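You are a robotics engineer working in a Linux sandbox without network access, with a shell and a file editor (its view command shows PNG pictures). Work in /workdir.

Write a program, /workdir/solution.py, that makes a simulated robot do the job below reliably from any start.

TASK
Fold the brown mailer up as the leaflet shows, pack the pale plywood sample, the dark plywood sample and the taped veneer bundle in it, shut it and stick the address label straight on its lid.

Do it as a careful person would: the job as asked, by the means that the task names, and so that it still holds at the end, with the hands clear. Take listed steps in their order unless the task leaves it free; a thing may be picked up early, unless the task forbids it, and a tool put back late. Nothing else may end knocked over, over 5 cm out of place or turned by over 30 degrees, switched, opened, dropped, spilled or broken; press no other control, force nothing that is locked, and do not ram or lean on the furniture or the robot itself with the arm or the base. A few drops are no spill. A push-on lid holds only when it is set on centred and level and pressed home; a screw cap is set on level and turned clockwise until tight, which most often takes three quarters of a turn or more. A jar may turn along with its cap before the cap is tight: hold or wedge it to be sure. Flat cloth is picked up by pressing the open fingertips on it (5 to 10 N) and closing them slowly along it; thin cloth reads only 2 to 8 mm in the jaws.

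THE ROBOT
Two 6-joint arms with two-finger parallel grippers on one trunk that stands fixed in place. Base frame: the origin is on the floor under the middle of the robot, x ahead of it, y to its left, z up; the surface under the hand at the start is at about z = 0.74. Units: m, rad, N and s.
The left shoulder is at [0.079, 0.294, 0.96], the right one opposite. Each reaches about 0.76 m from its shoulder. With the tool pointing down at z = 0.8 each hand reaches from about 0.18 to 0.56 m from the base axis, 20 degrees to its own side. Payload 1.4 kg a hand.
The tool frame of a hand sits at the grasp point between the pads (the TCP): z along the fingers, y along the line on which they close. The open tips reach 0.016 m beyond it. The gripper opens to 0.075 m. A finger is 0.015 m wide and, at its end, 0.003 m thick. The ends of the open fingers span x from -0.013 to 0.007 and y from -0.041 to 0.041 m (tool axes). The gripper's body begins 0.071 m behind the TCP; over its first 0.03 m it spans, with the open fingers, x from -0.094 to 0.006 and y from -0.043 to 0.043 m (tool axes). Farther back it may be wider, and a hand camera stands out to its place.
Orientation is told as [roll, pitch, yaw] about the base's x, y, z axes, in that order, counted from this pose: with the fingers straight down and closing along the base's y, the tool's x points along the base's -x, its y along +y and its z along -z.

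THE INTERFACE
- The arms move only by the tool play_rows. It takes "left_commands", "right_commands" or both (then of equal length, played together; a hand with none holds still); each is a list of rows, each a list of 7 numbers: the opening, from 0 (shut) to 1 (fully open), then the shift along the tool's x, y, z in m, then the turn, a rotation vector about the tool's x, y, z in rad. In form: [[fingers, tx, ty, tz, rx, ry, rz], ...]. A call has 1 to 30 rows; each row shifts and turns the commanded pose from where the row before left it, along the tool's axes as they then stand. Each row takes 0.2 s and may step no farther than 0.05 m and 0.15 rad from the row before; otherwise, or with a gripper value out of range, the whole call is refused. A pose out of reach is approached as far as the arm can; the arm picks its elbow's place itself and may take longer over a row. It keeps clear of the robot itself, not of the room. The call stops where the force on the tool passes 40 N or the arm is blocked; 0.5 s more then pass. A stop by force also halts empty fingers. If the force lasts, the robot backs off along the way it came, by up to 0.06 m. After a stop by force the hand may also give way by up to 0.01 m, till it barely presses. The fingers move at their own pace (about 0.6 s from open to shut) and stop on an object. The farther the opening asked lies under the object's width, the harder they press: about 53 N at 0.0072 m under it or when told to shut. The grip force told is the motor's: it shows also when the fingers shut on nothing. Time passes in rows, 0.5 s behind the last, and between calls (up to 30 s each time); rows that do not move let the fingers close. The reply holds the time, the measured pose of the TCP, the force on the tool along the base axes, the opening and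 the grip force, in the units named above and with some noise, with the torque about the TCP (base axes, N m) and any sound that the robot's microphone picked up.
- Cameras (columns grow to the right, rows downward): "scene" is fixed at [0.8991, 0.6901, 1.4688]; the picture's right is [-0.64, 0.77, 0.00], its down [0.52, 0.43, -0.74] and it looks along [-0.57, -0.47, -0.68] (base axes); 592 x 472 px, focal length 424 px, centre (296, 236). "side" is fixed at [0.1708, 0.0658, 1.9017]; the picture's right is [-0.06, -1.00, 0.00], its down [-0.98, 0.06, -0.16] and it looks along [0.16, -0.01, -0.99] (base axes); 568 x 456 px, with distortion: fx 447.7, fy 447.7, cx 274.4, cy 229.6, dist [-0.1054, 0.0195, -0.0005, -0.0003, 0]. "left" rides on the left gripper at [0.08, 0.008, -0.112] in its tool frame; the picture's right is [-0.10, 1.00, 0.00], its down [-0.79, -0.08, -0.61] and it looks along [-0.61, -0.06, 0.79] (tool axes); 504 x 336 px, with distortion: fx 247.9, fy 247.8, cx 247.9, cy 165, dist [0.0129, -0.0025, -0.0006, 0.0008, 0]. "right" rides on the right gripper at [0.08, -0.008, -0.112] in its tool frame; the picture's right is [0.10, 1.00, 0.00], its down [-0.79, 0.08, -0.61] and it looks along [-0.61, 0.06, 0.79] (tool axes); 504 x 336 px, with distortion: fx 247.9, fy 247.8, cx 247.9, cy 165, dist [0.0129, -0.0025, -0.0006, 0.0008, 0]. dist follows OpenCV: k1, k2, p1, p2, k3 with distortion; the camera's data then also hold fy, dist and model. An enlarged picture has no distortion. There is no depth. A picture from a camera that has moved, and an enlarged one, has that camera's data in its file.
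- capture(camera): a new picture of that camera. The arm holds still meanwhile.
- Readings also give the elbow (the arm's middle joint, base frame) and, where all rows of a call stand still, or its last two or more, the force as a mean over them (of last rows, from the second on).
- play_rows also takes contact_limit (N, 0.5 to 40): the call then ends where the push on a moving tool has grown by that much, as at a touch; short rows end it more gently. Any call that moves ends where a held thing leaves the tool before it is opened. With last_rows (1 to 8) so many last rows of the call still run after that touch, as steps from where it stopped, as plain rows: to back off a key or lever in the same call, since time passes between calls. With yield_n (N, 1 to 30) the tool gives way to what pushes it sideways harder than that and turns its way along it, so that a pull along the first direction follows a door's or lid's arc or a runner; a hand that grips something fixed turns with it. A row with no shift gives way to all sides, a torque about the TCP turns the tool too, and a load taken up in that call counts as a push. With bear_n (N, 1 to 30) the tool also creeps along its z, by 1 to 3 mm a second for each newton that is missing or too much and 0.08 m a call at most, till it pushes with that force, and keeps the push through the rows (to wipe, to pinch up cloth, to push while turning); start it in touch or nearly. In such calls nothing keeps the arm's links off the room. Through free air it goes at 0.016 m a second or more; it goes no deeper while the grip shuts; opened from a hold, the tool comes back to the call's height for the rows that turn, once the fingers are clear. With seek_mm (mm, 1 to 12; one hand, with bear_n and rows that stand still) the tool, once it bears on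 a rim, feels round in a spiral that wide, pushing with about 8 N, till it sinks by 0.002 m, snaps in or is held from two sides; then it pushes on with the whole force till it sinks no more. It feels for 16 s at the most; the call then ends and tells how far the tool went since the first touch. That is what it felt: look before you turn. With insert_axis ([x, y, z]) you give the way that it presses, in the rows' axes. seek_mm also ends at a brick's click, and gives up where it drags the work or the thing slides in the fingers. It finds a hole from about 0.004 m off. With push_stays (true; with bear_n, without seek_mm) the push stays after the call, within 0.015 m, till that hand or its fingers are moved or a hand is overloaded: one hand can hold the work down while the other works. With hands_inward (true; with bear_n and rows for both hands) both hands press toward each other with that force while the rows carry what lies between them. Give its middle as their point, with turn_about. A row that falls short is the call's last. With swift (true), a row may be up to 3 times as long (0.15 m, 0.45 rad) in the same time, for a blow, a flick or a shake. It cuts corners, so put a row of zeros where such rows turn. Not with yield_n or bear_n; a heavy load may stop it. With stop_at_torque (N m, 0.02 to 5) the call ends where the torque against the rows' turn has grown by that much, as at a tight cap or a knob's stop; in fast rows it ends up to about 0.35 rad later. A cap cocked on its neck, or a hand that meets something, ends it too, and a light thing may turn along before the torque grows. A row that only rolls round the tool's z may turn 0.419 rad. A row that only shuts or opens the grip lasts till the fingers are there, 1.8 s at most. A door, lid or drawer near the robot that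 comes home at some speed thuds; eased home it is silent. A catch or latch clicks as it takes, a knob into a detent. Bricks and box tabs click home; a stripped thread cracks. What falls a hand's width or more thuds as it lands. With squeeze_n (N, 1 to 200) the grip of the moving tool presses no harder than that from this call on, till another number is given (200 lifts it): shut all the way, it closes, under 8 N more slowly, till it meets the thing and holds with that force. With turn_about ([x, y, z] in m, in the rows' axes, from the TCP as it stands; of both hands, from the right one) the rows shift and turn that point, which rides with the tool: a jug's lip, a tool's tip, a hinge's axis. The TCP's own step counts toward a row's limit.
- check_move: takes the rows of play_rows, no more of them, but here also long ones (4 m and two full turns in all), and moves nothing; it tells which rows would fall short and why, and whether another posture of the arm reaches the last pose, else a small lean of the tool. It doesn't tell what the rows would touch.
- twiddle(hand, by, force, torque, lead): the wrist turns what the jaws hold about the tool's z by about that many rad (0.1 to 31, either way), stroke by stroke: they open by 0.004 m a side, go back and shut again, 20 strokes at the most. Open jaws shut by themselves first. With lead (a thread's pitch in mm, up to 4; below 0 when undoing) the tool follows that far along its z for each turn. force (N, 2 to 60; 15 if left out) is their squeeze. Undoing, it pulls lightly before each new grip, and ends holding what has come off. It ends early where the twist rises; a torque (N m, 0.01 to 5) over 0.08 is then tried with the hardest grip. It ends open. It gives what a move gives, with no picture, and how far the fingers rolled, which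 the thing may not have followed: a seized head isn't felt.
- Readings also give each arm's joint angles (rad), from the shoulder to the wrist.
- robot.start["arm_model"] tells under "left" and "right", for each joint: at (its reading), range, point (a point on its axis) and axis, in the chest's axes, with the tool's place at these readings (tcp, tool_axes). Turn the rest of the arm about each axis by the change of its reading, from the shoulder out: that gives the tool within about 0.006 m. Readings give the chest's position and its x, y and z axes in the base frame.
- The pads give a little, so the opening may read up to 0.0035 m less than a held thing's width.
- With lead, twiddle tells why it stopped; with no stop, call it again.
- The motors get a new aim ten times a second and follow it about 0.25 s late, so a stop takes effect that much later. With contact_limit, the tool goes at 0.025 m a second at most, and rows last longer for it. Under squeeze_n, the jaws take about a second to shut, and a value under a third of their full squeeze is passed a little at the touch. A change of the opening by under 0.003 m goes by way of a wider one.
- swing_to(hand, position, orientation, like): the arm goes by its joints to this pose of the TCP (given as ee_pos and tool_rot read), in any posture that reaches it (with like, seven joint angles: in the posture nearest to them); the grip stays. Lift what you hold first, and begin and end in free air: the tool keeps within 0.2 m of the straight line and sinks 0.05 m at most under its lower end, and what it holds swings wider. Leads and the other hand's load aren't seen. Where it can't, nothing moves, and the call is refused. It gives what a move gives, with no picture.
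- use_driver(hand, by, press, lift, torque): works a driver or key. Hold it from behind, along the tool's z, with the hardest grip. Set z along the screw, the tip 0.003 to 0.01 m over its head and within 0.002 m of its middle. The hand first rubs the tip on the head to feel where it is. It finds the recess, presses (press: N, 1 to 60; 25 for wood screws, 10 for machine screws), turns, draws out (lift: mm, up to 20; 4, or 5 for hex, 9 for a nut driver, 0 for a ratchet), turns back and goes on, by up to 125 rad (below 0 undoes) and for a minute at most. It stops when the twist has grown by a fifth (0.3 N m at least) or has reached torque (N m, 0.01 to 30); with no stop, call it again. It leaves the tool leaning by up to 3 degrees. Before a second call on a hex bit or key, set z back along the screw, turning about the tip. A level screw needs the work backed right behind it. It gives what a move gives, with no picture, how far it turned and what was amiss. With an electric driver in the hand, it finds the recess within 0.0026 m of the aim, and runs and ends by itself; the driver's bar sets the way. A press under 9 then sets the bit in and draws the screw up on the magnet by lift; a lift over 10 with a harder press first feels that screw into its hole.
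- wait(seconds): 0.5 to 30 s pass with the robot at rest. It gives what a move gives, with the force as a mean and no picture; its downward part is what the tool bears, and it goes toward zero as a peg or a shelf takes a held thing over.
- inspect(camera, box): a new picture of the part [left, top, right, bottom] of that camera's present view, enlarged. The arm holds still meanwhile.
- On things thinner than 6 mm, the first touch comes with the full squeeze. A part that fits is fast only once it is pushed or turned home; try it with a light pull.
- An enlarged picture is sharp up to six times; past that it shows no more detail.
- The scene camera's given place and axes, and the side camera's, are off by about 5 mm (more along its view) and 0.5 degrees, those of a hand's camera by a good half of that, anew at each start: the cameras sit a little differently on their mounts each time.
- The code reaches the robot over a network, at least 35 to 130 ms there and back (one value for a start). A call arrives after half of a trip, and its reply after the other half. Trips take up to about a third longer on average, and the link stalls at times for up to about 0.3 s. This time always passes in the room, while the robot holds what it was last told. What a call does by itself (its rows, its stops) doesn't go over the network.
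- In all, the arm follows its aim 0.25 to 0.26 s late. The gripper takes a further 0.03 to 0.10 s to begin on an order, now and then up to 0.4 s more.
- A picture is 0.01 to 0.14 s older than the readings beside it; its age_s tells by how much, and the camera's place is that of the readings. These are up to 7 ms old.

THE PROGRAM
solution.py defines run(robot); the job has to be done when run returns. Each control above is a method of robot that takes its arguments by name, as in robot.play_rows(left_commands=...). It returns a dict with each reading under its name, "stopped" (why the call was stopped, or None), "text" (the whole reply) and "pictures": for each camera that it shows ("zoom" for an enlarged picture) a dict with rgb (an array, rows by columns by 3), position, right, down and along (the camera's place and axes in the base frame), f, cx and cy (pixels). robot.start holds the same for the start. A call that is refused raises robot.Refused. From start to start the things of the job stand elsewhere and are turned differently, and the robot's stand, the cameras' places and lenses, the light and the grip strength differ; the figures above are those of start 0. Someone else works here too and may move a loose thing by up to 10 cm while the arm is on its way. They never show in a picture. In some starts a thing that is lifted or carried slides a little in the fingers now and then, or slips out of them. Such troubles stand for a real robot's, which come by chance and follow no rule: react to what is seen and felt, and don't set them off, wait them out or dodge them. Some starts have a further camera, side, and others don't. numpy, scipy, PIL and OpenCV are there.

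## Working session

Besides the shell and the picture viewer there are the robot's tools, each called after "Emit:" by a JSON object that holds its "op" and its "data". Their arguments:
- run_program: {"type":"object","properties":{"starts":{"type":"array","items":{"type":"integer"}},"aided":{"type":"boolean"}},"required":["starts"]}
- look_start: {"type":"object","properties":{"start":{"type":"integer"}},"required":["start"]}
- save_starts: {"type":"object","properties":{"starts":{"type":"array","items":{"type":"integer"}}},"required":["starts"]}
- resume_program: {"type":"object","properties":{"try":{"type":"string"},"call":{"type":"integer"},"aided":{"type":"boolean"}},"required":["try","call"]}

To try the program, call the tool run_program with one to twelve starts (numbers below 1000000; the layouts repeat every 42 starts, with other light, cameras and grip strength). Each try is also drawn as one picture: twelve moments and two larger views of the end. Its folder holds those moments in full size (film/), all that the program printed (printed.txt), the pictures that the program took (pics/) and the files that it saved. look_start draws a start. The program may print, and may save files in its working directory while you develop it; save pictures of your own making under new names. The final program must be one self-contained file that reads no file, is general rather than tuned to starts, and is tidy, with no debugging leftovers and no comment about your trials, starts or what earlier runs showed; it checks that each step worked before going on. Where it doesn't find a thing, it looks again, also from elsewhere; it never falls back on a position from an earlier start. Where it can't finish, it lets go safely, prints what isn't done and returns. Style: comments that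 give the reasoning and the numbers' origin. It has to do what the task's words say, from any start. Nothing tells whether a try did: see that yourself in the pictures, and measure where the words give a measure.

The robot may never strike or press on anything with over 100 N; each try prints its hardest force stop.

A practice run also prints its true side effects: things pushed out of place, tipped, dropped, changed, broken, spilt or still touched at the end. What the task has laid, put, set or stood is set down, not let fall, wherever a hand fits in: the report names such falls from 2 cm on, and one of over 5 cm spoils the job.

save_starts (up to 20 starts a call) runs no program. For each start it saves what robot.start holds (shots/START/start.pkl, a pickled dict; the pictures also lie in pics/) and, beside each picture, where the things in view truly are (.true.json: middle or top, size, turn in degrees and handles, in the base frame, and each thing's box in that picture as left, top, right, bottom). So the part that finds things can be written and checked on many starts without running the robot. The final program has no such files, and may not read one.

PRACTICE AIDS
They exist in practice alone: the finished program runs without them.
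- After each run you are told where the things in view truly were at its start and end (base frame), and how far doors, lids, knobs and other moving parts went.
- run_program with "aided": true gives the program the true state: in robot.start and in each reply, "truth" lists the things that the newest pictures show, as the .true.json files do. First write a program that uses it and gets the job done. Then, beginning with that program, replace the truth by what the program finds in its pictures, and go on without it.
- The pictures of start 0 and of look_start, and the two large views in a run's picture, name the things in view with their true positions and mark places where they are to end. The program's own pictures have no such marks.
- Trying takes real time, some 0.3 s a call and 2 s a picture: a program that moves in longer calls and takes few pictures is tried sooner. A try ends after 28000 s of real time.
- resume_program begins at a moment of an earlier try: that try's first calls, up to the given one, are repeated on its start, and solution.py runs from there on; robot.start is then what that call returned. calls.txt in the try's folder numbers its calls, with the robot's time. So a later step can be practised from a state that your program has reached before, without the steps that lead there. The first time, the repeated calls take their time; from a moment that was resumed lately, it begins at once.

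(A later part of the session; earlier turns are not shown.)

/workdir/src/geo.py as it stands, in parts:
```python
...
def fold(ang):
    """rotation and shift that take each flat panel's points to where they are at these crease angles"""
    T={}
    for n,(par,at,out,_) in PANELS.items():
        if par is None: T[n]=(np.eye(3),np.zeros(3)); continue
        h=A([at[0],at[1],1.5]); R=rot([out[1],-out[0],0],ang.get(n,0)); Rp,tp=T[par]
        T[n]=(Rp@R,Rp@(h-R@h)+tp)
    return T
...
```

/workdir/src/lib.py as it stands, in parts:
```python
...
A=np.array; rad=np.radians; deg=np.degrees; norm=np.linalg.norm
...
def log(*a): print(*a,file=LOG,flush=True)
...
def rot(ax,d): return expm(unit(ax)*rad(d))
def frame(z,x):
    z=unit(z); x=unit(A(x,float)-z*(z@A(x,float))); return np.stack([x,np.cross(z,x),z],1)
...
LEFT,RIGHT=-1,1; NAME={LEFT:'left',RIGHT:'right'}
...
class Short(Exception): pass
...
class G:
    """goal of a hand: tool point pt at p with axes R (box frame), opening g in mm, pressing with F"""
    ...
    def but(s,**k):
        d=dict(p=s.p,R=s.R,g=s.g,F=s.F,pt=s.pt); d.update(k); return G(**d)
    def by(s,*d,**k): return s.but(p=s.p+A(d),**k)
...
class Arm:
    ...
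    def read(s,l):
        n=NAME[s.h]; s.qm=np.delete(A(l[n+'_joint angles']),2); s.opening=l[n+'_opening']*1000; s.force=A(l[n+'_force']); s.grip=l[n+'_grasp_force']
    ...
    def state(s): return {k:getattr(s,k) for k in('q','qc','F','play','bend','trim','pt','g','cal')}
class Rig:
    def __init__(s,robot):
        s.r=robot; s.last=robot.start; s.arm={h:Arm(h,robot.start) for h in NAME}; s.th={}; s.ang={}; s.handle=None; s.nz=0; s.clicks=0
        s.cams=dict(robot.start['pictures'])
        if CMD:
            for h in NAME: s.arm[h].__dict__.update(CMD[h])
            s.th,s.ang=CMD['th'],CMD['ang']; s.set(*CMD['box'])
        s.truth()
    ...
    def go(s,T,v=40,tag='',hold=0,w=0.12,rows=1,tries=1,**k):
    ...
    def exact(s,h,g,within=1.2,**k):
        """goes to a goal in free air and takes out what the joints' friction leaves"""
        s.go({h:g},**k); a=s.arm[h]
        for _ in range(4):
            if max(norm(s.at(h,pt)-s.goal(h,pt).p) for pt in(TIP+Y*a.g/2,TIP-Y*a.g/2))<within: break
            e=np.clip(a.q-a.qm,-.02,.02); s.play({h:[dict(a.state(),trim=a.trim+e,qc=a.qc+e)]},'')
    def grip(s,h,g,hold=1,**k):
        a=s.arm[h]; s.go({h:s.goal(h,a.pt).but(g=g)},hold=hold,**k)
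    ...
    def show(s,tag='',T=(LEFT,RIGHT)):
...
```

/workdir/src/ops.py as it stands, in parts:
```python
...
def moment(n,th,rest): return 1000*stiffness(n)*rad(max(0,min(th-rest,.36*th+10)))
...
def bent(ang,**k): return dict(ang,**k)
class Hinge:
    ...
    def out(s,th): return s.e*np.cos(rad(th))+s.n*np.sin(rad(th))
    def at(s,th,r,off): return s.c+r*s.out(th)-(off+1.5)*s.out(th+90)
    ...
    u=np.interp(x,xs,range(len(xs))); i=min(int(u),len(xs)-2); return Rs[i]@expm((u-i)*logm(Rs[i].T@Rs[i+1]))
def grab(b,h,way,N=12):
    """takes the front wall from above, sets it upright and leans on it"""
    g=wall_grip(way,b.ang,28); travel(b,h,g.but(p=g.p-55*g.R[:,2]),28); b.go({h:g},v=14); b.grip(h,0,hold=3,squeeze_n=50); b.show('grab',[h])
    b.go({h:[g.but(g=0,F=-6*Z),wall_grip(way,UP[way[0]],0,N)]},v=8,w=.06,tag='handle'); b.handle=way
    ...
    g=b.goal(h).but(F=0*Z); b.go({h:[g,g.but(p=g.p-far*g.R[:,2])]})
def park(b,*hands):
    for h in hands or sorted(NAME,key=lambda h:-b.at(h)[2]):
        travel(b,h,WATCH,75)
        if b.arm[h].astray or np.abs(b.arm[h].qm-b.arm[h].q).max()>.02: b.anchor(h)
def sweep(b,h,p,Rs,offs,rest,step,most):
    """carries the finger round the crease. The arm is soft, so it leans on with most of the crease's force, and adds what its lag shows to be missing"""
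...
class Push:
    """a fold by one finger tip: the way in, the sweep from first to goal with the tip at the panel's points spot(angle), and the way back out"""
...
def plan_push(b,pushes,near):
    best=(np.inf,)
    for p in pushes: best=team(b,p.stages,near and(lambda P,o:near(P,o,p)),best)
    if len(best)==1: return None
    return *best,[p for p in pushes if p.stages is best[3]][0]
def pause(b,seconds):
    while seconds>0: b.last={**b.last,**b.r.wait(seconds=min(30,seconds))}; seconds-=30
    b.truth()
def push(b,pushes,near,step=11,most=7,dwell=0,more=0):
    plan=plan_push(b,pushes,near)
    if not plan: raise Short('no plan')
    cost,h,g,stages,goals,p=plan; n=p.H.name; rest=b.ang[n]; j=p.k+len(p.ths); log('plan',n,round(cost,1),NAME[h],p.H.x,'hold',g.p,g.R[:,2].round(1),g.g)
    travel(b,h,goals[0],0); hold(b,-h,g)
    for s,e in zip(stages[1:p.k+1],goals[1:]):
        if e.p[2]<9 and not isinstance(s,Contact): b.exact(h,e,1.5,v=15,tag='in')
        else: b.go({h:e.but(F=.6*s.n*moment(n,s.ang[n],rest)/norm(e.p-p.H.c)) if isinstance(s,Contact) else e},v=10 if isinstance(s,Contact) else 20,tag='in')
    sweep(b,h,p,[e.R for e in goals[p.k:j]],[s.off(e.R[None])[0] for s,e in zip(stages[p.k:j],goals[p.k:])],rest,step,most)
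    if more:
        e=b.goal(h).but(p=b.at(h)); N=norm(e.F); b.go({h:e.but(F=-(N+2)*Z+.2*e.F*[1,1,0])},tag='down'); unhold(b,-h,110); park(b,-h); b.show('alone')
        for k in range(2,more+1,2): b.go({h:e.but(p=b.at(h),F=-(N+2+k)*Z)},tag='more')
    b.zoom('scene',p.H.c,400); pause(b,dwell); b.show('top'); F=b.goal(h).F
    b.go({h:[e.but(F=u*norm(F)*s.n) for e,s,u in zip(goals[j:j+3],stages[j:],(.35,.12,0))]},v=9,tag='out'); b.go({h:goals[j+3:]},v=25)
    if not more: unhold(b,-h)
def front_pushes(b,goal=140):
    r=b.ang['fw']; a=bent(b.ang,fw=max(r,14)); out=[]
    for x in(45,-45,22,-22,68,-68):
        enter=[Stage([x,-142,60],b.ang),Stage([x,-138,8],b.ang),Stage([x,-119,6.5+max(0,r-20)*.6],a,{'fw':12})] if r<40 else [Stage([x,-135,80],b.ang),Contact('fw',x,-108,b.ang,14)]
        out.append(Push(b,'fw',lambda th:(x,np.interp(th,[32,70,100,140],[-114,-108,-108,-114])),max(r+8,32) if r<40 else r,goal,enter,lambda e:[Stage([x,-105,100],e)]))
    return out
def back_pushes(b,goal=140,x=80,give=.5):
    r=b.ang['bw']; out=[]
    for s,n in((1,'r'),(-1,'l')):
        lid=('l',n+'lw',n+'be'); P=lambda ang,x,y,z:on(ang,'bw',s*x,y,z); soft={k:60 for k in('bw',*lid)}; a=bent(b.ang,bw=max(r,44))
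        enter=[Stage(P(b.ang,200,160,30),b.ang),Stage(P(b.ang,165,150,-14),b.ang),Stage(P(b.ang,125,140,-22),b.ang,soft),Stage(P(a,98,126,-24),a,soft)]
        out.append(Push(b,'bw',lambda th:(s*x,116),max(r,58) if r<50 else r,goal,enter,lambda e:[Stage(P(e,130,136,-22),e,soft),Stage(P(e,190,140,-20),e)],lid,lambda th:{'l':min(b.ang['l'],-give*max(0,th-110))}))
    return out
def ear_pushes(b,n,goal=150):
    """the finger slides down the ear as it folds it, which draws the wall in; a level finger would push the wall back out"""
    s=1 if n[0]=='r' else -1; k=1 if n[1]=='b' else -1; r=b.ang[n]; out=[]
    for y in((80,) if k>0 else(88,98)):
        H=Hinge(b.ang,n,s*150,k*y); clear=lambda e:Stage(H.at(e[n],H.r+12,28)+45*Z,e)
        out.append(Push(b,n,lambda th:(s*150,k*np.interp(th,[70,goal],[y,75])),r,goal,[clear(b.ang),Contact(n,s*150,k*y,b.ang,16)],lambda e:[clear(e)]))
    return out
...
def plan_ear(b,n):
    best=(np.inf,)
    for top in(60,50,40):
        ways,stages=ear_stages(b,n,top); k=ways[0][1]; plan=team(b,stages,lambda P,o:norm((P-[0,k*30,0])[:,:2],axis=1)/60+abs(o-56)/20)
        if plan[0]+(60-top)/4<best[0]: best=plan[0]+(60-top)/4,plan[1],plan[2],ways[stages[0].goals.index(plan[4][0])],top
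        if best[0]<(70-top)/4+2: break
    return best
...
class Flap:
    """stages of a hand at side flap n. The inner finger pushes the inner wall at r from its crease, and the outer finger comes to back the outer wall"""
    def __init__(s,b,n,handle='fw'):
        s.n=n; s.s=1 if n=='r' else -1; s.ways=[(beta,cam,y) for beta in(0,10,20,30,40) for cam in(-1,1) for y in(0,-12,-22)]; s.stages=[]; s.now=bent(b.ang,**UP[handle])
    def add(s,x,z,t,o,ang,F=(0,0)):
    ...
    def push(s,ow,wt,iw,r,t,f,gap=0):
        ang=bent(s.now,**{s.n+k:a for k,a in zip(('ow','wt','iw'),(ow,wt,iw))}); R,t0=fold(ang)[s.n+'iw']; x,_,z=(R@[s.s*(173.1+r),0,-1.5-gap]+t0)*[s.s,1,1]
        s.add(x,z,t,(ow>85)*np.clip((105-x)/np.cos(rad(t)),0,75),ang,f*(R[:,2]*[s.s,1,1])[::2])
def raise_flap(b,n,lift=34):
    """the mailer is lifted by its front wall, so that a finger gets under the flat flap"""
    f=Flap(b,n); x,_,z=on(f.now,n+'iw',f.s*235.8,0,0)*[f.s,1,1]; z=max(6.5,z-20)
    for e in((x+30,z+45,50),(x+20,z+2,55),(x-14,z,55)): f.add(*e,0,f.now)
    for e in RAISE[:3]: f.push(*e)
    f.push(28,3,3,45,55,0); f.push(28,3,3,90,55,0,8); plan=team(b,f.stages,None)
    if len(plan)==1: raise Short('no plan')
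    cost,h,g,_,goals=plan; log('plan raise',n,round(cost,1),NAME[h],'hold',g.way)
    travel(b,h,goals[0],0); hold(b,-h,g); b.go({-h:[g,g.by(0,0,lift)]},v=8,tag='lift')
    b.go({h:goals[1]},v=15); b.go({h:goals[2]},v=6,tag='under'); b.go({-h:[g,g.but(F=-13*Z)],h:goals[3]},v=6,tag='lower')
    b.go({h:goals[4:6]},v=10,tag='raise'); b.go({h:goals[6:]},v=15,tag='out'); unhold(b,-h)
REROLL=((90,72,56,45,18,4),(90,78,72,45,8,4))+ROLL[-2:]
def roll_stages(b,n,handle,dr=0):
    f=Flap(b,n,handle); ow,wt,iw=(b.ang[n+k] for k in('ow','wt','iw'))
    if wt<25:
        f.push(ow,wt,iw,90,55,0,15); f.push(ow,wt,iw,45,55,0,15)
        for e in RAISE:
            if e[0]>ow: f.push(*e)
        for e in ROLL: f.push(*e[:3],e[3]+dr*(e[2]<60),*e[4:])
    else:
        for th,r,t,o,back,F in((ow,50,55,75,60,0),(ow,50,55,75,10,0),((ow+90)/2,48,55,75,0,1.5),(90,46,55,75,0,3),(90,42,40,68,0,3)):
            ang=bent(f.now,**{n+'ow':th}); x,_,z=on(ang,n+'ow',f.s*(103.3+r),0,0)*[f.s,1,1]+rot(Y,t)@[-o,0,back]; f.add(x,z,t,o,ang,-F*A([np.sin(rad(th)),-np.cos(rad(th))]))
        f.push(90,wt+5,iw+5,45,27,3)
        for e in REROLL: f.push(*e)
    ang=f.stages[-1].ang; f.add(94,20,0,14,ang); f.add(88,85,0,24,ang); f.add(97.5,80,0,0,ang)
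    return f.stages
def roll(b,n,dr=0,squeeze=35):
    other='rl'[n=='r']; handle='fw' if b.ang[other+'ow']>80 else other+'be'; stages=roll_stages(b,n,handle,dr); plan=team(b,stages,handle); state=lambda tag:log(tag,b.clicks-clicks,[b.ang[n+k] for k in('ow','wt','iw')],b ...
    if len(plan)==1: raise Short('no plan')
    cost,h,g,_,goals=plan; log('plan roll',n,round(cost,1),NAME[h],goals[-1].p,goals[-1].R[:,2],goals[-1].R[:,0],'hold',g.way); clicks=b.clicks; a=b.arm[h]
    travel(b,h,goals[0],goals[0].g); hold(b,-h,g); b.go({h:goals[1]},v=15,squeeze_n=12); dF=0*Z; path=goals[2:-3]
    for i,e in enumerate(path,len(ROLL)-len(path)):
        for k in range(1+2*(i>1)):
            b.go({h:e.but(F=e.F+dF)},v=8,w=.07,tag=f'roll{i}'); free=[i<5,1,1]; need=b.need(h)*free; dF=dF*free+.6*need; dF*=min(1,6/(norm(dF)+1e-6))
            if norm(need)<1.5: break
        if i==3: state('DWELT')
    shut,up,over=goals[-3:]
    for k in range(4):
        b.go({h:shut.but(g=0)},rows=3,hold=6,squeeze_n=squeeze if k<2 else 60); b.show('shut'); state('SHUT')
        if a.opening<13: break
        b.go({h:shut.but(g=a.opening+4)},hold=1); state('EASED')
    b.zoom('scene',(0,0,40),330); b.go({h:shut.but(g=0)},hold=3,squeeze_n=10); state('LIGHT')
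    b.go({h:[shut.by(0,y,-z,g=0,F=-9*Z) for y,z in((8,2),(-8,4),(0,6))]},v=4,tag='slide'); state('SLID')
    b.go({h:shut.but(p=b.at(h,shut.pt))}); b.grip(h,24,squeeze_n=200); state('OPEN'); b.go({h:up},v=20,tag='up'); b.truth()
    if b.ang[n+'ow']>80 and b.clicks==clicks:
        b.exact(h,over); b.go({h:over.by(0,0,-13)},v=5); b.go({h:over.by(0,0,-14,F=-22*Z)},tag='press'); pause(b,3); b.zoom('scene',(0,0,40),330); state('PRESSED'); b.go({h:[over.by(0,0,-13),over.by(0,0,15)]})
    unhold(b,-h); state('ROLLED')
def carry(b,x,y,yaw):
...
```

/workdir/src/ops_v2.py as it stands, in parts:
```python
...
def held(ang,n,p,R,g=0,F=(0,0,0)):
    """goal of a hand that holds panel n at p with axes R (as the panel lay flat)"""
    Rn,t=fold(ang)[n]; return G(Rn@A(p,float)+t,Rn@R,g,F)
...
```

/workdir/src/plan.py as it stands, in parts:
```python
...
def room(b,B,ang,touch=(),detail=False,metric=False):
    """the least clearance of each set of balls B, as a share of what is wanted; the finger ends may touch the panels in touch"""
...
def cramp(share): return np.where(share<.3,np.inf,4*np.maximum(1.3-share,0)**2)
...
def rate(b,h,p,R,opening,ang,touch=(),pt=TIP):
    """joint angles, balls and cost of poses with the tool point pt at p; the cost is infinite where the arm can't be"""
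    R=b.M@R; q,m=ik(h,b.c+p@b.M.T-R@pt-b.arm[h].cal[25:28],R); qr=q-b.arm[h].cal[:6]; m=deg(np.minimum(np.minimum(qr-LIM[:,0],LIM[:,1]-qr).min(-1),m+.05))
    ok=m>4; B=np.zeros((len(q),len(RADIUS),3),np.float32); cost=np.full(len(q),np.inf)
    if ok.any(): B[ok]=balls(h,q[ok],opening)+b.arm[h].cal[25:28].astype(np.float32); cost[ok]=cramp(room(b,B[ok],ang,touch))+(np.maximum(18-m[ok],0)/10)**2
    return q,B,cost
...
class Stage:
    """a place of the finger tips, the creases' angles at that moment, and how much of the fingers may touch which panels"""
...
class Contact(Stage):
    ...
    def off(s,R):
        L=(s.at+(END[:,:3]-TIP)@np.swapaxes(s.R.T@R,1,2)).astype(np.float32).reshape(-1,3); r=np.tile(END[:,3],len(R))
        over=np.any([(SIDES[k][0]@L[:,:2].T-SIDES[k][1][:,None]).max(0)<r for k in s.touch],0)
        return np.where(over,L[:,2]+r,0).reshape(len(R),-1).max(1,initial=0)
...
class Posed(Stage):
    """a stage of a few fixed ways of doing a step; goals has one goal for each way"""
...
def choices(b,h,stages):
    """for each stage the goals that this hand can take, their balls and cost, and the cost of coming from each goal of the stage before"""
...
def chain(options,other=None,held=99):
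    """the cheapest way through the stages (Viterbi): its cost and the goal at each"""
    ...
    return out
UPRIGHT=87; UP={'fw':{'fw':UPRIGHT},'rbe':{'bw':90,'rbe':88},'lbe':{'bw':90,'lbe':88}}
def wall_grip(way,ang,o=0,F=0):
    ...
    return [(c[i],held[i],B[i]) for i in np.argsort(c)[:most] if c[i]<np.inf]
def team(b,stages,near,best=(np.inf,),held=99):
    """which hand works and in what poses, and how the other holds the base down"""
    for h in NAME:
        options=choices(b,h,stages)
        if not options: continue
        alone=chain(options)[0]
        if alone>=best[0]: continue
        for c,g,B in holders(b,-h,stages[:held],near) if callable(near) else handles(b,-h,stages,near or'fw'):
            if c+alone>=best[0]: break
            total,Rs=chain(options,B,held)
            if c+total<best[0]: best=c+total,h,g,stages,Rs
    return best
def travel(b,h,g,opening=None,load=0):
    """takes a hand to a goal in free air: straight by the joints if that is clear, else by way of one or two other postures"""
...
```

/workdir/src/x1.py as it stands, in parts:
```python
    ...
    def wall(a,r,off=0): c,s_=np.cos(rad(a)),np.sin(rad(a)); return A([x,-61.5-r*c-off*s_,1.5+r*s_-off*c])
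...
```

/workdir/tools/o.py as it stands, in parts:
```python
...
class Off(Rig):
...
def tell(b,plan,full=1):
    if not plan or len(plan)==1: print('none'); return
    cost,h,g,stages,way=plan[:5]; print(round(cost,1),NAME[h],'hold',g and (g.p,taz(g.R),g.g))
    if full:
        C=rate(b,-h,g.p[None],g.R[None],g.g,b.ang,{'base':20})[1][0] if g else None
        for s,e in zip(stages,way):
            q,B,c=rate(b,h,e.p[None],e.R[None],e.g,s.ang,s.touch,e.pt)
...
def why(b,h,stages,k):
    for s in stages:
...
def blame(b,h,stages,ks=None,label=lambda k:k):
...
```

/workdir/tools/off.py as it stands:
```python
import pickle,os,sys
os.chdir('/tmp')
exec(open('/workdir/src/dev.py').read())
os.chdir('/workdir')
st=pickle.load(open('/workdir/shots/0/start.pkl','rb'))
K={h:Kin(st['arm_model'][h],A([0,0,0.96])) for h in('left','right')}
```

```bash
cd /workdir; cp src/ops.py src/ops_v6.py; cp src/plan.py src/plan_v1.py; cp src/end.py src/end_v1.py
python3 - <<'E'
import re
p=open('/workdir/src/plan.py').read()
a=p.index('UPRIGHT=87'); e=p.index('def team(')
p=p[:a]+'''class Handle:
    """a grip from above on the front wall or a back ear, by which that wall is set to the angles up. The ear may swivel in the jaws by slip"""
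    def __init__(s,n,up,x,beta,cam,slip=0): s.n,s.up,s.x,s.beta,s.cam,s.slip=n,up,x,beta,cam,slip; s.wall='fw' if n=='fw' else 'bw'
    def __repr__(s): return f'{s.n}/{s.x}/{s.beta}/{s.cam}/{s.slip}'
    def goal(s,ang,o=0,back=0,F=(0,0,0),slip=0):
        k=-1 if s.n=='fw' else 1; R,t=fold(ang)[s.n]; Q=rot(R[:,2],s.beta-np.sign(s.x)*slip)@frame(-k*R[:,1],s.cam*R[:,0])
        g=G(R@[s.x,k*98,1.5]+t-back*Q[:,2],Q,o,F); g.handle=s; return g
    def states(s,ang):
        """the creases' angles on the way up, and after the wall has been let back"""
        steps=int(abs(s.up[s.wall]-ang[s.wall])/18)+1
        return [bent(ang,**{k:ang[k]+(a-ang[k])*i/steps for k,a in s.up.items()}) for i in range(steps+1)]
    def path(s,ang,o=3):
        """pairs of goal and angles: above the grip, at it, up with the wall, and away again"""
        A0,*rest=s.states(ang); slip=lambda e:min(s.slip,max(0,90-e['bw'])); top=rest[-1]; loose=bent(top,bw=max(ang['bw'],54)) if s.n!='fw' else top
        return [(s.goal(A0,28,d,slip=slip(A0)),A0) for d in(55,0)]+[(s.goal(e,o,slip=slip(e)),e) for e in rest]+[(s.goal(e,28,55),e) for e in(top,loose)]
def handle_stages(ang,n,up):
    xs={'fw':(-62,-32,32,62),'rbe':(132,144),'lbe':(-132,-144)}[n]; slips=[0] if n=='fw' else range(0,int(min(61,91-ang['bw'])),20)
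    ways=[Handle(n,up,x,beta,cam,slip) for x in xs for beta in range(-50,51,10) for cam in(1,-1) for slip in slips]
    like=A([(w.beta/40)**2+abs(abs(w.x)-min(map(abs,xs)))/40+w.slip/25 for w in ways]); paths=[w.path(ang) for w in ways]
    return [Posed([p[i][0] for p in paths],e,{n:60},like/len(paths[0])) for i,(_,e) in enumerate(paths[0])]
def handles(b,h,stages,n,up,most=30):
    """ways for a hand to hold the mailer from above by its front wall or a back ear, through these stages"""
    own=handle_stages(b.ang,n,up); rated=[rate(b,h,A([g.p for g in s.goals]),A([g.R for g in s.goals]),s.opening,s.ang,s.touch) for s in own]
    B=rated[-3][1]; c=rated[-3][2].copy(); worst=np.max([r[2] for r in rated],0); ok=np.flatnonzero(worst<np.inf)
    if not len(ok): return []
    for ang in {str(s.ang):s.ang for s in stages}.values(): c[ok]=np.maximum(c[ok],cramp(room(b,B[ok],bent(ang,**up),{n:60})))
    c+=worst+own[0].like*len(own)
    return [(c[i],own[-3].goals[i],B[i]) for i in np.argsort(c)[:most] if c[i]<np.inf]
def by_front(angle): return 'fw',{'fw':angle}
def by_ear(n): return n,{'bw':90,n:88}
'''+p[e:]
p=p.replace("handles(b,-h,stages,near or'fw')","handles(b,-h,stages,*near)")
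open('/workdir/src/plan.py','w').write(p)

o=open('/workdir/src/ops.py').read()
a=o.index('def grab('); e=o.index('def park(')
o=o[:a]+'''def grab(b,h,w,N=12):
    """takes hold of a handle, sets its wall upright and leans on it"""
    (above,_),(at,_),*way=w.path(b.ang,0)[:-2]; travel(b,h,above,28); b.go({h:at},v=14); b.grip(h,0,hold=3,squeeze_n=50); b.show('grab',[h]); b.held[h]=w,b.ang[w.wall]
    if w.n=='fw': return b.go({h:[at.but(g=0,F=-6*Z),way[-1][0].but(F=-N*Z)]},v=8,w=.06,tag='handle')
    for g,ang in way:
        _,y,z=g.p-[0,61.5,1.5]; M=moment('bw',ang['bw'],b.ang['bw'])+30*np.cos(rad(ang['bw'])); down=min(np.interp(ang['bw'],[0,30,60],[1,3,8]),max(3,M/max(-y,1)))
        b.go({h:g.but(F=[0,-np.clip((.7*M+down*y)/z,0,.35*down+1.5),-down])},v=6,w=.06,tag='erect')
    b.go({h:g.but(F=-N*Z)},tag='handle')
def hold(b,h,g,N=19):
    if hasattr(g,'handle'): return grab(b,h,g.handle)
    travel(b,h,g.but(p=g.p-45*g.R[:,2]),g.g); b.go({h:g.by(0,0,10)}); b.go({h:g.by(0,0,0)},v=6); b.go({h:g.but(F=-N*Z)},tag='hold')
def unhold(b,h,far=45,fast=False):
    """a wall that nothing holds fast is eased back to where it rests, since it overshoots if it snaps back"""
    if h in b.held:
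        w,rest=b.held.pop(h); ang=bent(b.ang,**w.up); back=[90] if fast else[78,66,max(54,min(rest+3,66))]
        angs=[bent(ang,fw=min(ang['fw'],max(rest,87)))] if w.n=='fw' else[bent(ang,bw=a) for a in back]
        b.go({h:[w.goal(e,F=-3*Z) for e in angs]},v=7,w=.07,tag='ease'); b.go({h:w.goal(angs[-1],28)},rows=4,squeeze_n=200); return b.go({h:w.goal(angs[-1],28,55)},v=20)
    g=b.goal(h).but(F=0*Z); b.go({h:[g,g.but(p=g.p-far*g.R[:,2])]})
'''+o[e:]
o=o.replace("near and(lambda P,o:near(P,o,p))","(lambda P,o:near(P,o,p)) if callable(near) else near")
a=o.index('def push('); e=o.index('def front_pushes(')
o=o[:a]+'''def push(b,pushes,near,step=11,most=7,dwell=0,lift=0):
    plan=plan_push(b,pushes,near)
    if not plan: raise Short('no plan')
    cost,h,g,stages,goals,p=plan; n=p.H.name; rest=b.ang[n]; j=p.k+len(p.ths); log('plan',n,round(cost,1),NAME[h],p.H.x,'hold',getattr(g,'handle',g.p),g.R[:,2].round(1),g.g)
    travel(b,h,goals[0],0); hold(b,-h,g)
    if lift: e=g.handle.goal(bent(b.ang,fw=84)); b.go({-h:[e,e.by(0,0,lift)]},v=8,w=.07,tag='lift')
    for i,(s,e) in enumerate(zip(stages[1:p.k+1],goals[1:]),1):
        if lift and i==p.k: b.go({-h:[g.handle.goal(bent(b.ang,fw=87)),g.but(g=0,F=-12*Z)]},v=6,w=.07,tag='lower')
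        if e.p[2]<9 and not isinstance(s,Contact): b.exact(h,e,1.5,v=15,tag='in')
        else: b.go({h:e.but(F=.6*s.n*moment(n,s.ang[n],rest)/norm(e.p-p.H.c)) if isinstance(s,Contact) else e},v=10 if isinstance(s,Contact) else 20,tag='in')
    sweep(b,h,p,[e.R for e in goals[p.k:j]],[s.off(e.R[None])[0] for s,e in zip(stages[p.k:j],goals[p.k:])],rest,step,most)
    pause(b,dwell); b.show('top'); F=b.goal(h).F
    b.go({h:[e.but(F=u*norm(F)*s.n) for e,s,u in zip(goals[j:j+3],stages[j:],(.35,.12,0))]},v=9,tag='out'); b.go({h:goals[j+3:]},v=25); unhold(b,-h)
'''+o[e:]
a=o.index('def back_pushes('); e=o.index('def ear_pushes(')
o=o[:a]+'''def flat_ear_pushes(b,n,goal=145):
    s=1 if n[0]=='r' else -1; r=b.ang[n]; out=[]
    for y in(88,):
        enter=[Stage([s*190,y,60],b.ang),Stage([s*176,y,8],b.ang),Stage([s*148,y,7],bent(b.ang,**{n:max(r,20)}),{n:30})]
        out.append(Push(b,n,lambda th:(s*np.interp(th,[30,70],[146,150]),y),max(r+8,30),goal,enter,lambda e:[Stage([s*135,y,100],e)]))
    return out
def erect(b,n,dwell=18):
    """raises the back wall by its ear n while the other hand holds the front wall"""
    plan=team(b,handle_stages(bent(b.ang,fw=100),*by_ear(n)),by_front(100))
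    if len(plan)==1: raise Short('no plan')
    cost,h,g,_,goals=plan; log('plan erect',round(cost,1),NAME[h],goals[0].handle,'hold',g.handle)
    travel(b,h,goals[0],28); hold(b,-h,g); grab(b,h,goals[0].handle); pause(b,dwell); b.show('top'); unhold(b,h); unhold(b,-h)
'''+o[e:]
o=o.replace("def __init__(s,b,n,handle='fw'):","def __init__(s,b,n,handle):").replace("bent(b.ang,**UP[handle])","bent(b.ang,**handle[1])")
o=o.replace("f=Flap(b,n); x,_,z","handle=by_front(87); f=Flap(b,n,handle); x,_,z").replace("plan=team(b,f.stages,None)","plan=team(b,f.stages,handle)").replace("'hold',g.way","'hold',g.handle")
o=o.replace("b.go({-h:[g,g.by(0,0,lift)]},v=8,tag='lift')","g=g.but(g=0); b.go({-h:[g,g.by(0,0,lift)]},v=8,tag='lift')")
o=o.replace("handle='fw' if b.ang[other+'ow']>80 else other+'be'","handle=by_front(91) if b.ang[other+'ow']>80 else by_ear(other+'be')")
o=o.replace("def roll(b,n,dr=0,squeeze=35):","def roll(b,n,dr=-12,squeeze=60):").replace("def roll_stages(b,n,handle,dr=0)","def roll_stages(b,n,handle,dr=-12)").replace("unhold(b,-h); state('ROLLED')","unhold(b,-h,fast=b.clicks>clicks); state('ROLLED')")
open('/workdir/src/ops.py','w').write(o)
l=open('/workdir/src/lib.py').read().replace("s.handle=None;","s.held={};"); open('/workdir/src/lib.py','w').write(l)
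E
cat > /tmp/bm.py <<'E'
exec(open('/workdir/tools/o.py').read())
def up(b,**k): c=copy.copy(b); c.ang=bent(b.ang,**k); return c
F={'flat':lambda P,n:(lambda b:plan_push(b,flat_ear_pushes(up(b,fw=100),n+'be'),by_front(100)))(Off(P,fw=80)),
   'erect':lambda P,n:(lambda b:team(b,handle_stages(bent(b.ang,fw=100),*by_ear(n+'be')),by_front(100)))(Off(P,fw=80,**{n+'be':80})),
   'earB':lambda P,n:(lambda b:plan_push(b,ear_pushes(up(b,bw=90),'rl'[n=='r']+'be',136),by_ear(n+'be')))(Off(P,fw=80,bw=52,**{n+'be':80})),
   'roll':lambda P,n:(lambda b:team(b,roll_stages(b,'rl'[n=='r'],by_ear(n+'be')),by_ear(n+'be')))(Off(P,fw=80,bw=50,rbe=78,lbe=78,rfe=78,lfe=78,row=27,low=27))}
t0=time.time()
for name in sys.argv[1].split(','):
  print(name,'(ear r) y=140,70,0,-70,-140 | yaw -120,-105,-90,-75,-60')
  for x in(460,410,360,310):
    o=[]
    for yaw in(-120,-105,-90,-75,-60):
        for y in(140,70,0,-70,-140):
            p=F[name]((x,y,yaw),'r'); o.append(f'{NAME[p[1]][0]}{p[0]:<2.0f}' if p and len(p)>1 else '.  ')
        o.append('|')
    print(x,' '.join(o),flush=True)
print(time.time()-t0)
E
export OMP_NUM_THREADS=1; (python3 /tmp/bm.py flat,erect > /tmp/bm1.txt 2>&1 &  python3 /tmp/bm.py earB,roll > /tmp/bm2.txt 2>&1; wait); cat /tmp/bm1.txt /tmp/bm2.txt
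```

```text
flat (ear r) y=140,70,0,-70,-140 | yaw -120,-105,-90,-75,-60
460 r0  r0  r1  .   .   | r0  r0  r0  r1  r1  | r0  r0  r0  r0  r1  | r2  r1  r1  r2  r4  | .   r8  r7  r8  r9  |
410 r0  r0  r0  r1  r2  | r0  r0  r0  r0  r1  | r0  r0  r0  r0  r1  | r1  r1  r1  r1  r1  | r4  r4  r4  r4  r5  |
360 r0  r0  r0  r1  r1  | r0  r0  r0  r1  r0  | r0  r0  r0  r1  r0  | r0  r1  r0  r1  r1  | r2  r2  r2  r2  r3  |
310 r1  r2  r1  r1  r1  | r0  r0  r1  r1  r1  | r1  r2  r2  r2  r2  | r2  r2  r2  r3  r5  | r10 r10 r13 .   .   |
erect (ear r) y=140,70,0,-70,-140 | yaw -120,-105,-90,-75,-60
460 .   .   .   .   .   | .   .   .   .   r19 | .   .   .   .   .   | .   .   .   .   .   | .   .   .   .   .   |
410 .   .   .   .   .   | .   .   .   r16 r17 | .   .   r19 r20 r17 | .   .   .   .   .   | .   .   .   .   .   |
360 .   .   .   .   .   | .   .   .   .   .   | .   r18 r17 r16 r14 | .   .   r16 r14 r13 | .   .   .   .   r32 |
310 .   .   .   .   .   | .   .   .   .   .   | .   .   .   .   .   | .   .   .   .   .   | .   .   .   .   .   |
211.81937432289124
earB (ear r) y=140,70,0,-70,-140 | yaw -120,-105,-90,-75,-60
460 .   .   .   .   .   | .   l8  l6  l6  l6  | .   l5  l5  l5  l5  | .   .   l5  l5  l4  | .   .   .   l6  l6  |
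410 l15 l9  l9  l12 l14 | l6  l5  l5  l5  l5  | l5  l5  l5  l4  l4  | .   l5  l5  l4  l4  | .   l8  l5  l4  l4  |
360 .   .   .   .   .   | .   .   .   .   .   | l5  l6  l6  l5  l5  | l5  l6  l5  l5  l5  | .   l10 l8  l9  l7  |
310 .   .   .   .   .   | .   .   .   .   .   | .   .   .   .   .   | l11 l16 l15 l15 l16 | l35 l53 l29 l22 l16 |
roll (ear r) y=140,70,0,-70,-140 | yaw -120,-105,-90,-75,-60
460 .   .   l8  l6  l4  | .   l4  l4  l4  l4  | .   l5  l4  l4  l4  | .   .   l6  l4  l3  | .   .   .   .   .   |
410 .   l8  l4  l4  l4  | l4  l4  l4  l4  l4  | l4  l4  l4  l4  l3  | .   l5  l6  l5  l4  | .   .   .   .   .   |
360 .   .   .   .   .   | .   .   .   .   .   | l5  l5  l5  l5  l4  | .   .   .   .   .   | .   .   .   .   .   |
310 .   .   .   .   .   | .   .   .   .   .   | .   .   .   .   .   | .   .   .   .   .   | .   .   .   .   .   |
115.93908023834229
```

```bash
cd /workdir; export OMP_NUM_THREADS=1; cat > /tmp/a.py <<'E'
exec(open('/workdir/tools/o.py').read())
b=Off((410,0,-90),fw=80,rbe=80); st=handle_stages(bent(b.ang,fw=100),*by_ear('rbe'))
W=[g.handle for g in st[0].goals]
for h in (RIGHT,):
    o=choices(b,h,st); 
    if o:
        c,goals=chain(o); print(NAME[h],c,goals[0].handle); why(b,h,st,W.index(goals[0].handle))
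    blame(b,h,st,[i for i,w in enumerate(W) if w.x==132 and w.slip in(40,60) and w.beta in(-20,0,20,40)],lambda k:W[k])
E
python3 /tmp/a.py
```

```text
right 12.122347087421176 rbe/144/-40/1/60
   [117.  88.  98.] (14,135,45) 28 [18. 47. 68. 53. 84. 20.] 35 {}
   [108.  98.  45.] (14,135,45) 28 [19. 53. 68. 46. 84. 21.] 42 {}
   [107.  85.  53.] (26,109,19) 3 [22. 38. 96. 20. 91. 22.] 68 {}
   [106.  71.  58.] (41,101,10) 3 [ 27.  29. 117.  -6. 100.  22.] 58 {}
   [105.  56.  58.] (40,99,7) 3 [ 29.  27. 120.  -5. 102.  21.] 55 {}
   [104.  42.  55.] (40,97,4) 3 [ 31.  26. 122.  -6. 105.  22.] 53 {}
   [103.  29.  48.] (40,94,1) 3 [ 33.  26. 124.  -6. 108.  24.] 51 {}
   [102.  18.  38.] (40,92,0) 3 [ 34.  26. 126.  -8. 110.  26.] 49 {}
   [103. -18.  80.] (40,92,0) 28 [ 38.  14. 130.   1. 112.  29.] 44 {}
   [103.  44. 112.] (4,108,16) 28 [24. 47. 64. 65. 90. 23.] 23 {}
rbe/132/-20/1/40 0:q4(-131) 1:q4(-102) 2:q4(-41) 6:l70(-0.5),rlw70(-0.7) 7:l70(-1.0),tf195(-1.4),rlw70(-1.1)
rbe/132/-20/1/60 0:q4(-40) 1:q4(-26) 6:l70(-0.5),rlw70(-0.7) 7:l70(-1.0),tf195(-1.4),rlw70(-1.1) 8:l70(-1.4),tf70(-1.3),rlw70(0.1)
rbe/132/-20/-1/40 0:q6(-55) 1:q6(-51) 2:q6(-46) 3:q6(-41) 4:q6(-37)
rbe/132/-20/-1/60 0:q6(-45) 1:q6(-43) 2:q6(-40) 3:q6(-37) 4:q6(-37)
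rbe/132/0/1/40 0:q4(-216) 1:q4(-172) 2:q4(-114) 3:q4(-53) 5:l70(-1.6),tf195(-0.2),rlw70(-1.5)
rbe/132/0/1/60 0:q4(-131) 1:q4(-102) 2:q4(-41) 5:l70(-1.6),tf195(-0.2),rlw70(-1.5) 6:l70(-1.5),tf195(-1.5),rlw91(-1.5)
rbe/132/0/-1/40 0:q6(-147) 1:q6(-102) 2:q6(-53) 3:q6(-47) 4:q6(-41)
rbe/132/0/-1/60 0:q6(-55) 1:q6(-51) 2:q6(-46) 3:q6(-41) 4:q6(-40)
rbe/132/20/1/40 0:q4(-285) 1:q4(-227) 2:q4(-179) 3:q4(-122) 4:q4(-62)
rbe/132/20/1/60 0:q4(-216) 1:q4(-172) 2:q4(-114) 3:q4(-53) 4:q4(-44)
rbe/132/20/-1/40 0:q6(-229) 1:q6(-171) 2:q6(-114) 3:q6(-53) 4:q6(-47)
rbe/132/20/-1/60 0:q6(-147) 1:q6(-102) 2:q6(-53) 3:q6(-47) 4:q6(-46)
rbe/132/40/1/40 0:q4(-328) 1:q4(-261) 2:q4(-227) 3:q4(-181) 4:q4(-127)
rbe/132/40/1/60 0:q4(-285) 1:q4(-227) 2:q4(-179) 3:q4(-122) 4:q4(-112)
rbe/132/40/-1/40 0:q4(-293) 1:q4(-226) 2:q6(-178) 3:q6(-122) 4:q6(-61)
rbe/132/40/-1/60 0:q6(-229) 1:q6(-171) 2:q6(-114) 3:q6(-53) 4:q6(-52)
```

```bash
cd /workdir; python3 - <<'E'
p=open('/workdir/src/plan.py').read()
p=p.replace("def __init__(s,n,up,x,beta,cam,slip=0): s.n,s.up,s.x,s.beta,s.cam,s.slip=n,up,x,beta,cam,slip;","def __init__(s,n,up,x,y,beta,cam,slip=0): s.n,s.up,s.x,s.y,s.beta,s.cam,s.slip=n,up,x,y,beta,cam,slip;")
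p=p.replace("R@[s.x,k*98,1.5]+t-back","R@[s.x,k*s.y,1.5]+t-back")
p=p.replace("""loose=bent(top,bw=max(ang['bw'],54)) if s.n!='fw' else top
""","""loose=[bent(top,bw=max(ang['bw'],a)) if s.n!='fw' else top for a in(72,54)]
""").replace("for e in(top,loose)]","for e in(top,*loose)]")
p=p.replace("ways=[Handle(n,up,x,beta,cam,slip) for","y=82 if n!='fw' and ang['bw']<30 else 98; xs=xs[1:] if y<98 else xs\n    ways=[Handle(n,up,x,y,beta,cam,slip) for").replace("range(0,int(min(61,91-ang['bw'])),20)","range(0,int(min(76,91-ang['bw'])),15)")
p=p.replace("rated[-3][1]; c=rated[-3][2]","rated[-4][1]; c=rated[-4][2]").replace("own[-3].goals[i]","own[-4].goals[i]")
open('/workdir/src/plan.py','w').write(p)
o=open('/workdir/src/ops.py').read()
o=o.replace("w.path(b.ang,0)[:-2]","w.path(b.ang,0)[:-3]")
a=o.index("    for g,ang in way:\n"); e=o.index("def hold(")
o=o[:a]+'''    for g,ang in way:
        th=ang['bw']; _,y,z=g.p-[0,61.5,1.5]; swivels=th>95-w.slip; M=moment('bw',th,b.ang['bw'])+30*np.cos(rad(th))+(100 if swivels else -80); down=np.clip(M/max(-y,1),4,11 if y<2 else 5)
        b.go({h:g.but(F=[0,-np.clip((M+down*y)/z,0,.35*down+1.5),-down])},v=6,w=.06,tag='erect',squeeze_n=18 if swivels else 50)
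    b.go({h:g.but(F=-N*Z)},tag='handle',hold=1,squeeze_n=50)
'''+o[e:]
open('/workdir/src/ops.py','w').write(o)
E
export OMP_NUM_THREADS=1; sed -i 's/for yaw in(-120,-105,-90,-75,-60)/for yaw in(-135,-120,-105,-90,-75)/; s/yaw -120,-105,-90,-75,-60/yaw -135..-75/' /tmp/bm.py; python3 /tmp/bm.py erect
```

```text
erect (ear r) y=140,70,0,-70,-140 | yaw -135..-75
460 .   .   .   .   .   | .   .   .   .   .   | .   .   .   .   r12 | .   .   r13 r13 r11 | .   r22 r13 r11 r8  |
410 .   .   .   .   .   | .   .   .   .   .   | .   .   .   r11 r11 | .   .   r12 r12 r9  | r20 r15 r9  r7  r6  |
360 .   .   .   .   .   | .   .   .   .   .   | .   .   .   .   .   | .   r13 r12 r9  r7  | r14 r13 r7  r6  r6  |
310 .   .   .   .   .   | .   .   .   .   .   | .   .   .   .   .   | .   .   .   .   .   | .   .   .   .   .   |
123.96049642562866
```

```bash
cd /workdir; export OMP_NUM_THREADS=1; cat > /tmp/fm.py <<'E'
exec(open('/workdir/tools/o.py').read())
def f(P):
    b=Off(P); e=plan_ear(b,'fw'); b=Off(P,fw=25); p=next((p for g in(144,138) for p in[plan_push(b,front_pushes(b,g),near_hinge)] if p),None)
    return (f'{min(e[0],9):.0f}' if len(e)>1 else '.')+(f'{NAME[p[1]][0]}{p[0]:<2.0f}' if p else '.  ')
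ys=(160,80,0,-80)
for x in eval(sys.argv[1]):
    print(x,' | '.join(' '.join(f((x,y,yaw)) for y in ys) for yaw in(-210,-180,-150,-120,-90)),flush=True)
E
(timeout 560 python3 /tmp/fm.py "(500,440)" > /tmp/bm1.txt 2>&1 &  timeout 560 python3 /tmp/fm.py "(400,360)" > /tmp/bm2.txt 2>&1; wait); echo "y=160,80,0,-80 | yaw -210,-180,-150,-120,-90"; cat /tmp/bm1.txt /tmp/bm2.txt
```

```text
y=160,80,0,-80 | yaw -210,-180,-150,-120,-90
500 3l6  2l5  1l5  1l4  | 5l5  3l3  3l3  7l3  | 3l4  2l3  2l3  2l3  | 1l7  1l5  1l5  2l4  | .r8  .r8  .l9  .l8 
440 2l6  2l5  1l4  1l4  | 9l4  9l3  9l3  .l3  | 6l3  9l3  .l3  .l3  | 1l5  1l5  1l5  1l4  | 6r9  6r9  6r9  7l9 
400 8l6  7l5  6l5  6l4  | .l4  .l4  .l3  .l3  | 6l3  8l3  .l3  .l3  | 8l6  8l6  8l6  8l5  | 4.   4.   4.   5.  
360 .l5  .l5  .l5  .l4  | .l4  .l4  .l3  .l3  | 5l4  9l3  .l3  .l3  | 7l6  9l7  .l7  .l7  | 1.   2.   3.   3.  
```

```bash
cd /workdir; export OMP_NUM_THREADS=1; cat > /tmp/a.py <<'E'
exec(open('/workdir/tools/o.py').read())
for P in((410,0,-90),(410,0,-75),(410,70,-90)):
    b=Off(P,fw=80,rbe=80); st=handle_stages(bent(b.ang,fw=100),*by_ear('rbe'))
    o=choices(b,RIGHT,st); c,goals=chain(o); print(P,'alone',round(c,1),goals[0].handle,[(round(c,1),g.handle) for c,g,B in handles(b,LEFT,st,*by_front(100))[:4]])
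    p=team(b,st,by_front(100))
    if len(p)>1: print(p[4][0].handle,p[2].handle); tell(b,p)
E
python3 /tmp/a.py | cut -c1-150
```

```text
(410, 0, -90) alone 4.3 rbe/144/-40/1/60 [(np.float64(1.3), fw/62/-10/-1/0), (np.float64(7.4), fw/-62/-50/-1/0)]
rbe/144/-40/1/60 fw/-62/-50/-1/0
11.6 right hold (array([-62. , -55.2,  37.4]), '(51,-8,-13)', 3)
   [117.  72.  98.] (14,135,45) [19. 43. 74. 50. 84. 21.] 0.0 {} 171 {'fw': (-0.0, 19), 'lfe': (0.5, 42)} 
   [108.  82.  45.] (14,135,45) [20. 50. 75. 43. 84. 21.] 0.0 {} 160 {'fw': (-0.0, 19), 'lfe': (0.5, 42)} 
   [107.  70.  49.] (26,109,19) [ 23.  36. 101.  17.  92.  22.] 0.0 {} 142 {'fw': (-0.0, 19), 'lfe': (0.5, 42)} 
   [106.  57.  50.] (41,101,10) [ 28.  28. 121.  -8. 101.  22.] 0.0 {} 130 {'fw': (-0.0, 19), 'lfe': (0.5, 42)} 
   [105.  45.  47.] (40,99,7) [ 29.  27. 123.  -9. 103.  22.] 0.0 {} 125 {'fw': (-0.0, 19), 'lfe': (0.5, 42)} 
   [104.  34.  41.] (40,97,4) [ 31.  27. 125.  -9. 105.  23.] 0.0 {} 121 {'fw': (-0.0, 19), 'lfe': (0.5, 42)} 
   [103.  24.  33.] (40,94,1) [ 33.  28. 126. -10. 108.  24.] 0.0 {} 116 {'fw': (-0.0, 19), 'lfe': (0.5, 42)} 
   [102.  18.  22.] (40,92,0) [ 34.  29. 127. -11. 110.  26.] 0.0 {} 114 {'fw': (-0.0, 19), 'lfe': (0.5, 42), 'llw': (0.9, 195)} 
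   [103. -18.  64.] (40,92,0) [ 38.  17. 132.  -3. 112.  29.] 0.0 {} 114 {'fw': (-0.0, 19), 'lfe': (0.5, 42), 'llw': (0.9, 195)} 
   [103.   5.  86.] (22,93,2) [ 31.  26. 106.  29. 100.  27.] 0.0 {} 118 {'fw': (-0.0, 19), 'lfe': (0.5, 42)} 
   [103.  34.  99.] (4,108,16) [25. 45. 70. 61. 91. 23.] 0.0 {} 135 {'fw': (-0.0, 19), 'lfe': (0.5, 42)} 
(410, 0, -75) alone 6.3 rbe/144/-40/1/60 [(np.float64(0.6), fw/32/-10/-1/0), (np.float64(1.2), fw/62/-10/-1/0), (np.float64(1.3), fw/-32/0/-1/0), (np.
rbe/144/-40/1/60 fw/-32/-40/-1/0
9.3 right hold (array([-32. , -55.2,  37.4]), '(41,-12,-15)', 3)
   [117.  72.  98.] (14,135,45) [21. 56. 51. 62. 81.  7.] 0.0 {} 125 {'fw': (-0.0, 19)} 
   [108.  82.  45.] (14,135,45) [22. 62. 52. 55. 81.  8.] 0.0 {} 112 {'fw': (-0.0, 19)} 
   [107.  70.  49.] (26,109,19) [23. 43. 88. 23. 85.  9.] 0.0 {} 98 {'fw': (-0.0, 19)} 
   [106.  57.  50.] (41,101,10) [ 25.  33. 113.  -6.  89.   9.] 0.0 {} 83 {'fw': (-0.0, 19)} 
   [105.  45.  47.] (40,99,7) [ 26.  31. 116.  -8.  91.   8.] 0.0 {} 77 {'fw': (-0.0, 19)} 
   [104.  34.  41.] (40,97,4) [ 28.  31. 119. -10.  94.   8.] 0.0 {} 73 {'fw': (-0.0, 19)} 
   [103.  24.  33.] (40,94,1) [ 29.  31. 121. -12.  96.   9.] 0.0 {} 69 {'fw': (-0.0, 19)} 
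   [102.  18.  22.] (40,92,0) [ 30.  32. 123. -14.  98.  10.] 0.0 {} 67 {'fw': (-0.0, 19), 'tf': (0.6, 195)} 
   [103. -18.  64.] (40,92,0) [ 31.  19. 130.  -8.  99.  11.] 0.0 {} 66 {'fw': (-0.0, 19), 'tf': (0.6, 195)} 
   [103.   5.  86.] (22,93,2) [28. 30. 99. 29. 94. 11.] 0.0 {} 73 {'fw': (-0.0, 19)} 
   [103.  34.  99.] (4,108,16) [26. 55. 53. 68. 89.  9.] 0.0 {} 87 {'fw': (-0.0, 19)} 
(410, 70, -90) alone 4.3 rbe/144/-40/1/60 [(np.float64(1.2), fw/62/0/-1/0), (np.float64(2.0), fw/32/0/-1/0), (np.float64(2.5), fw/62/-10/-1/0)]
```

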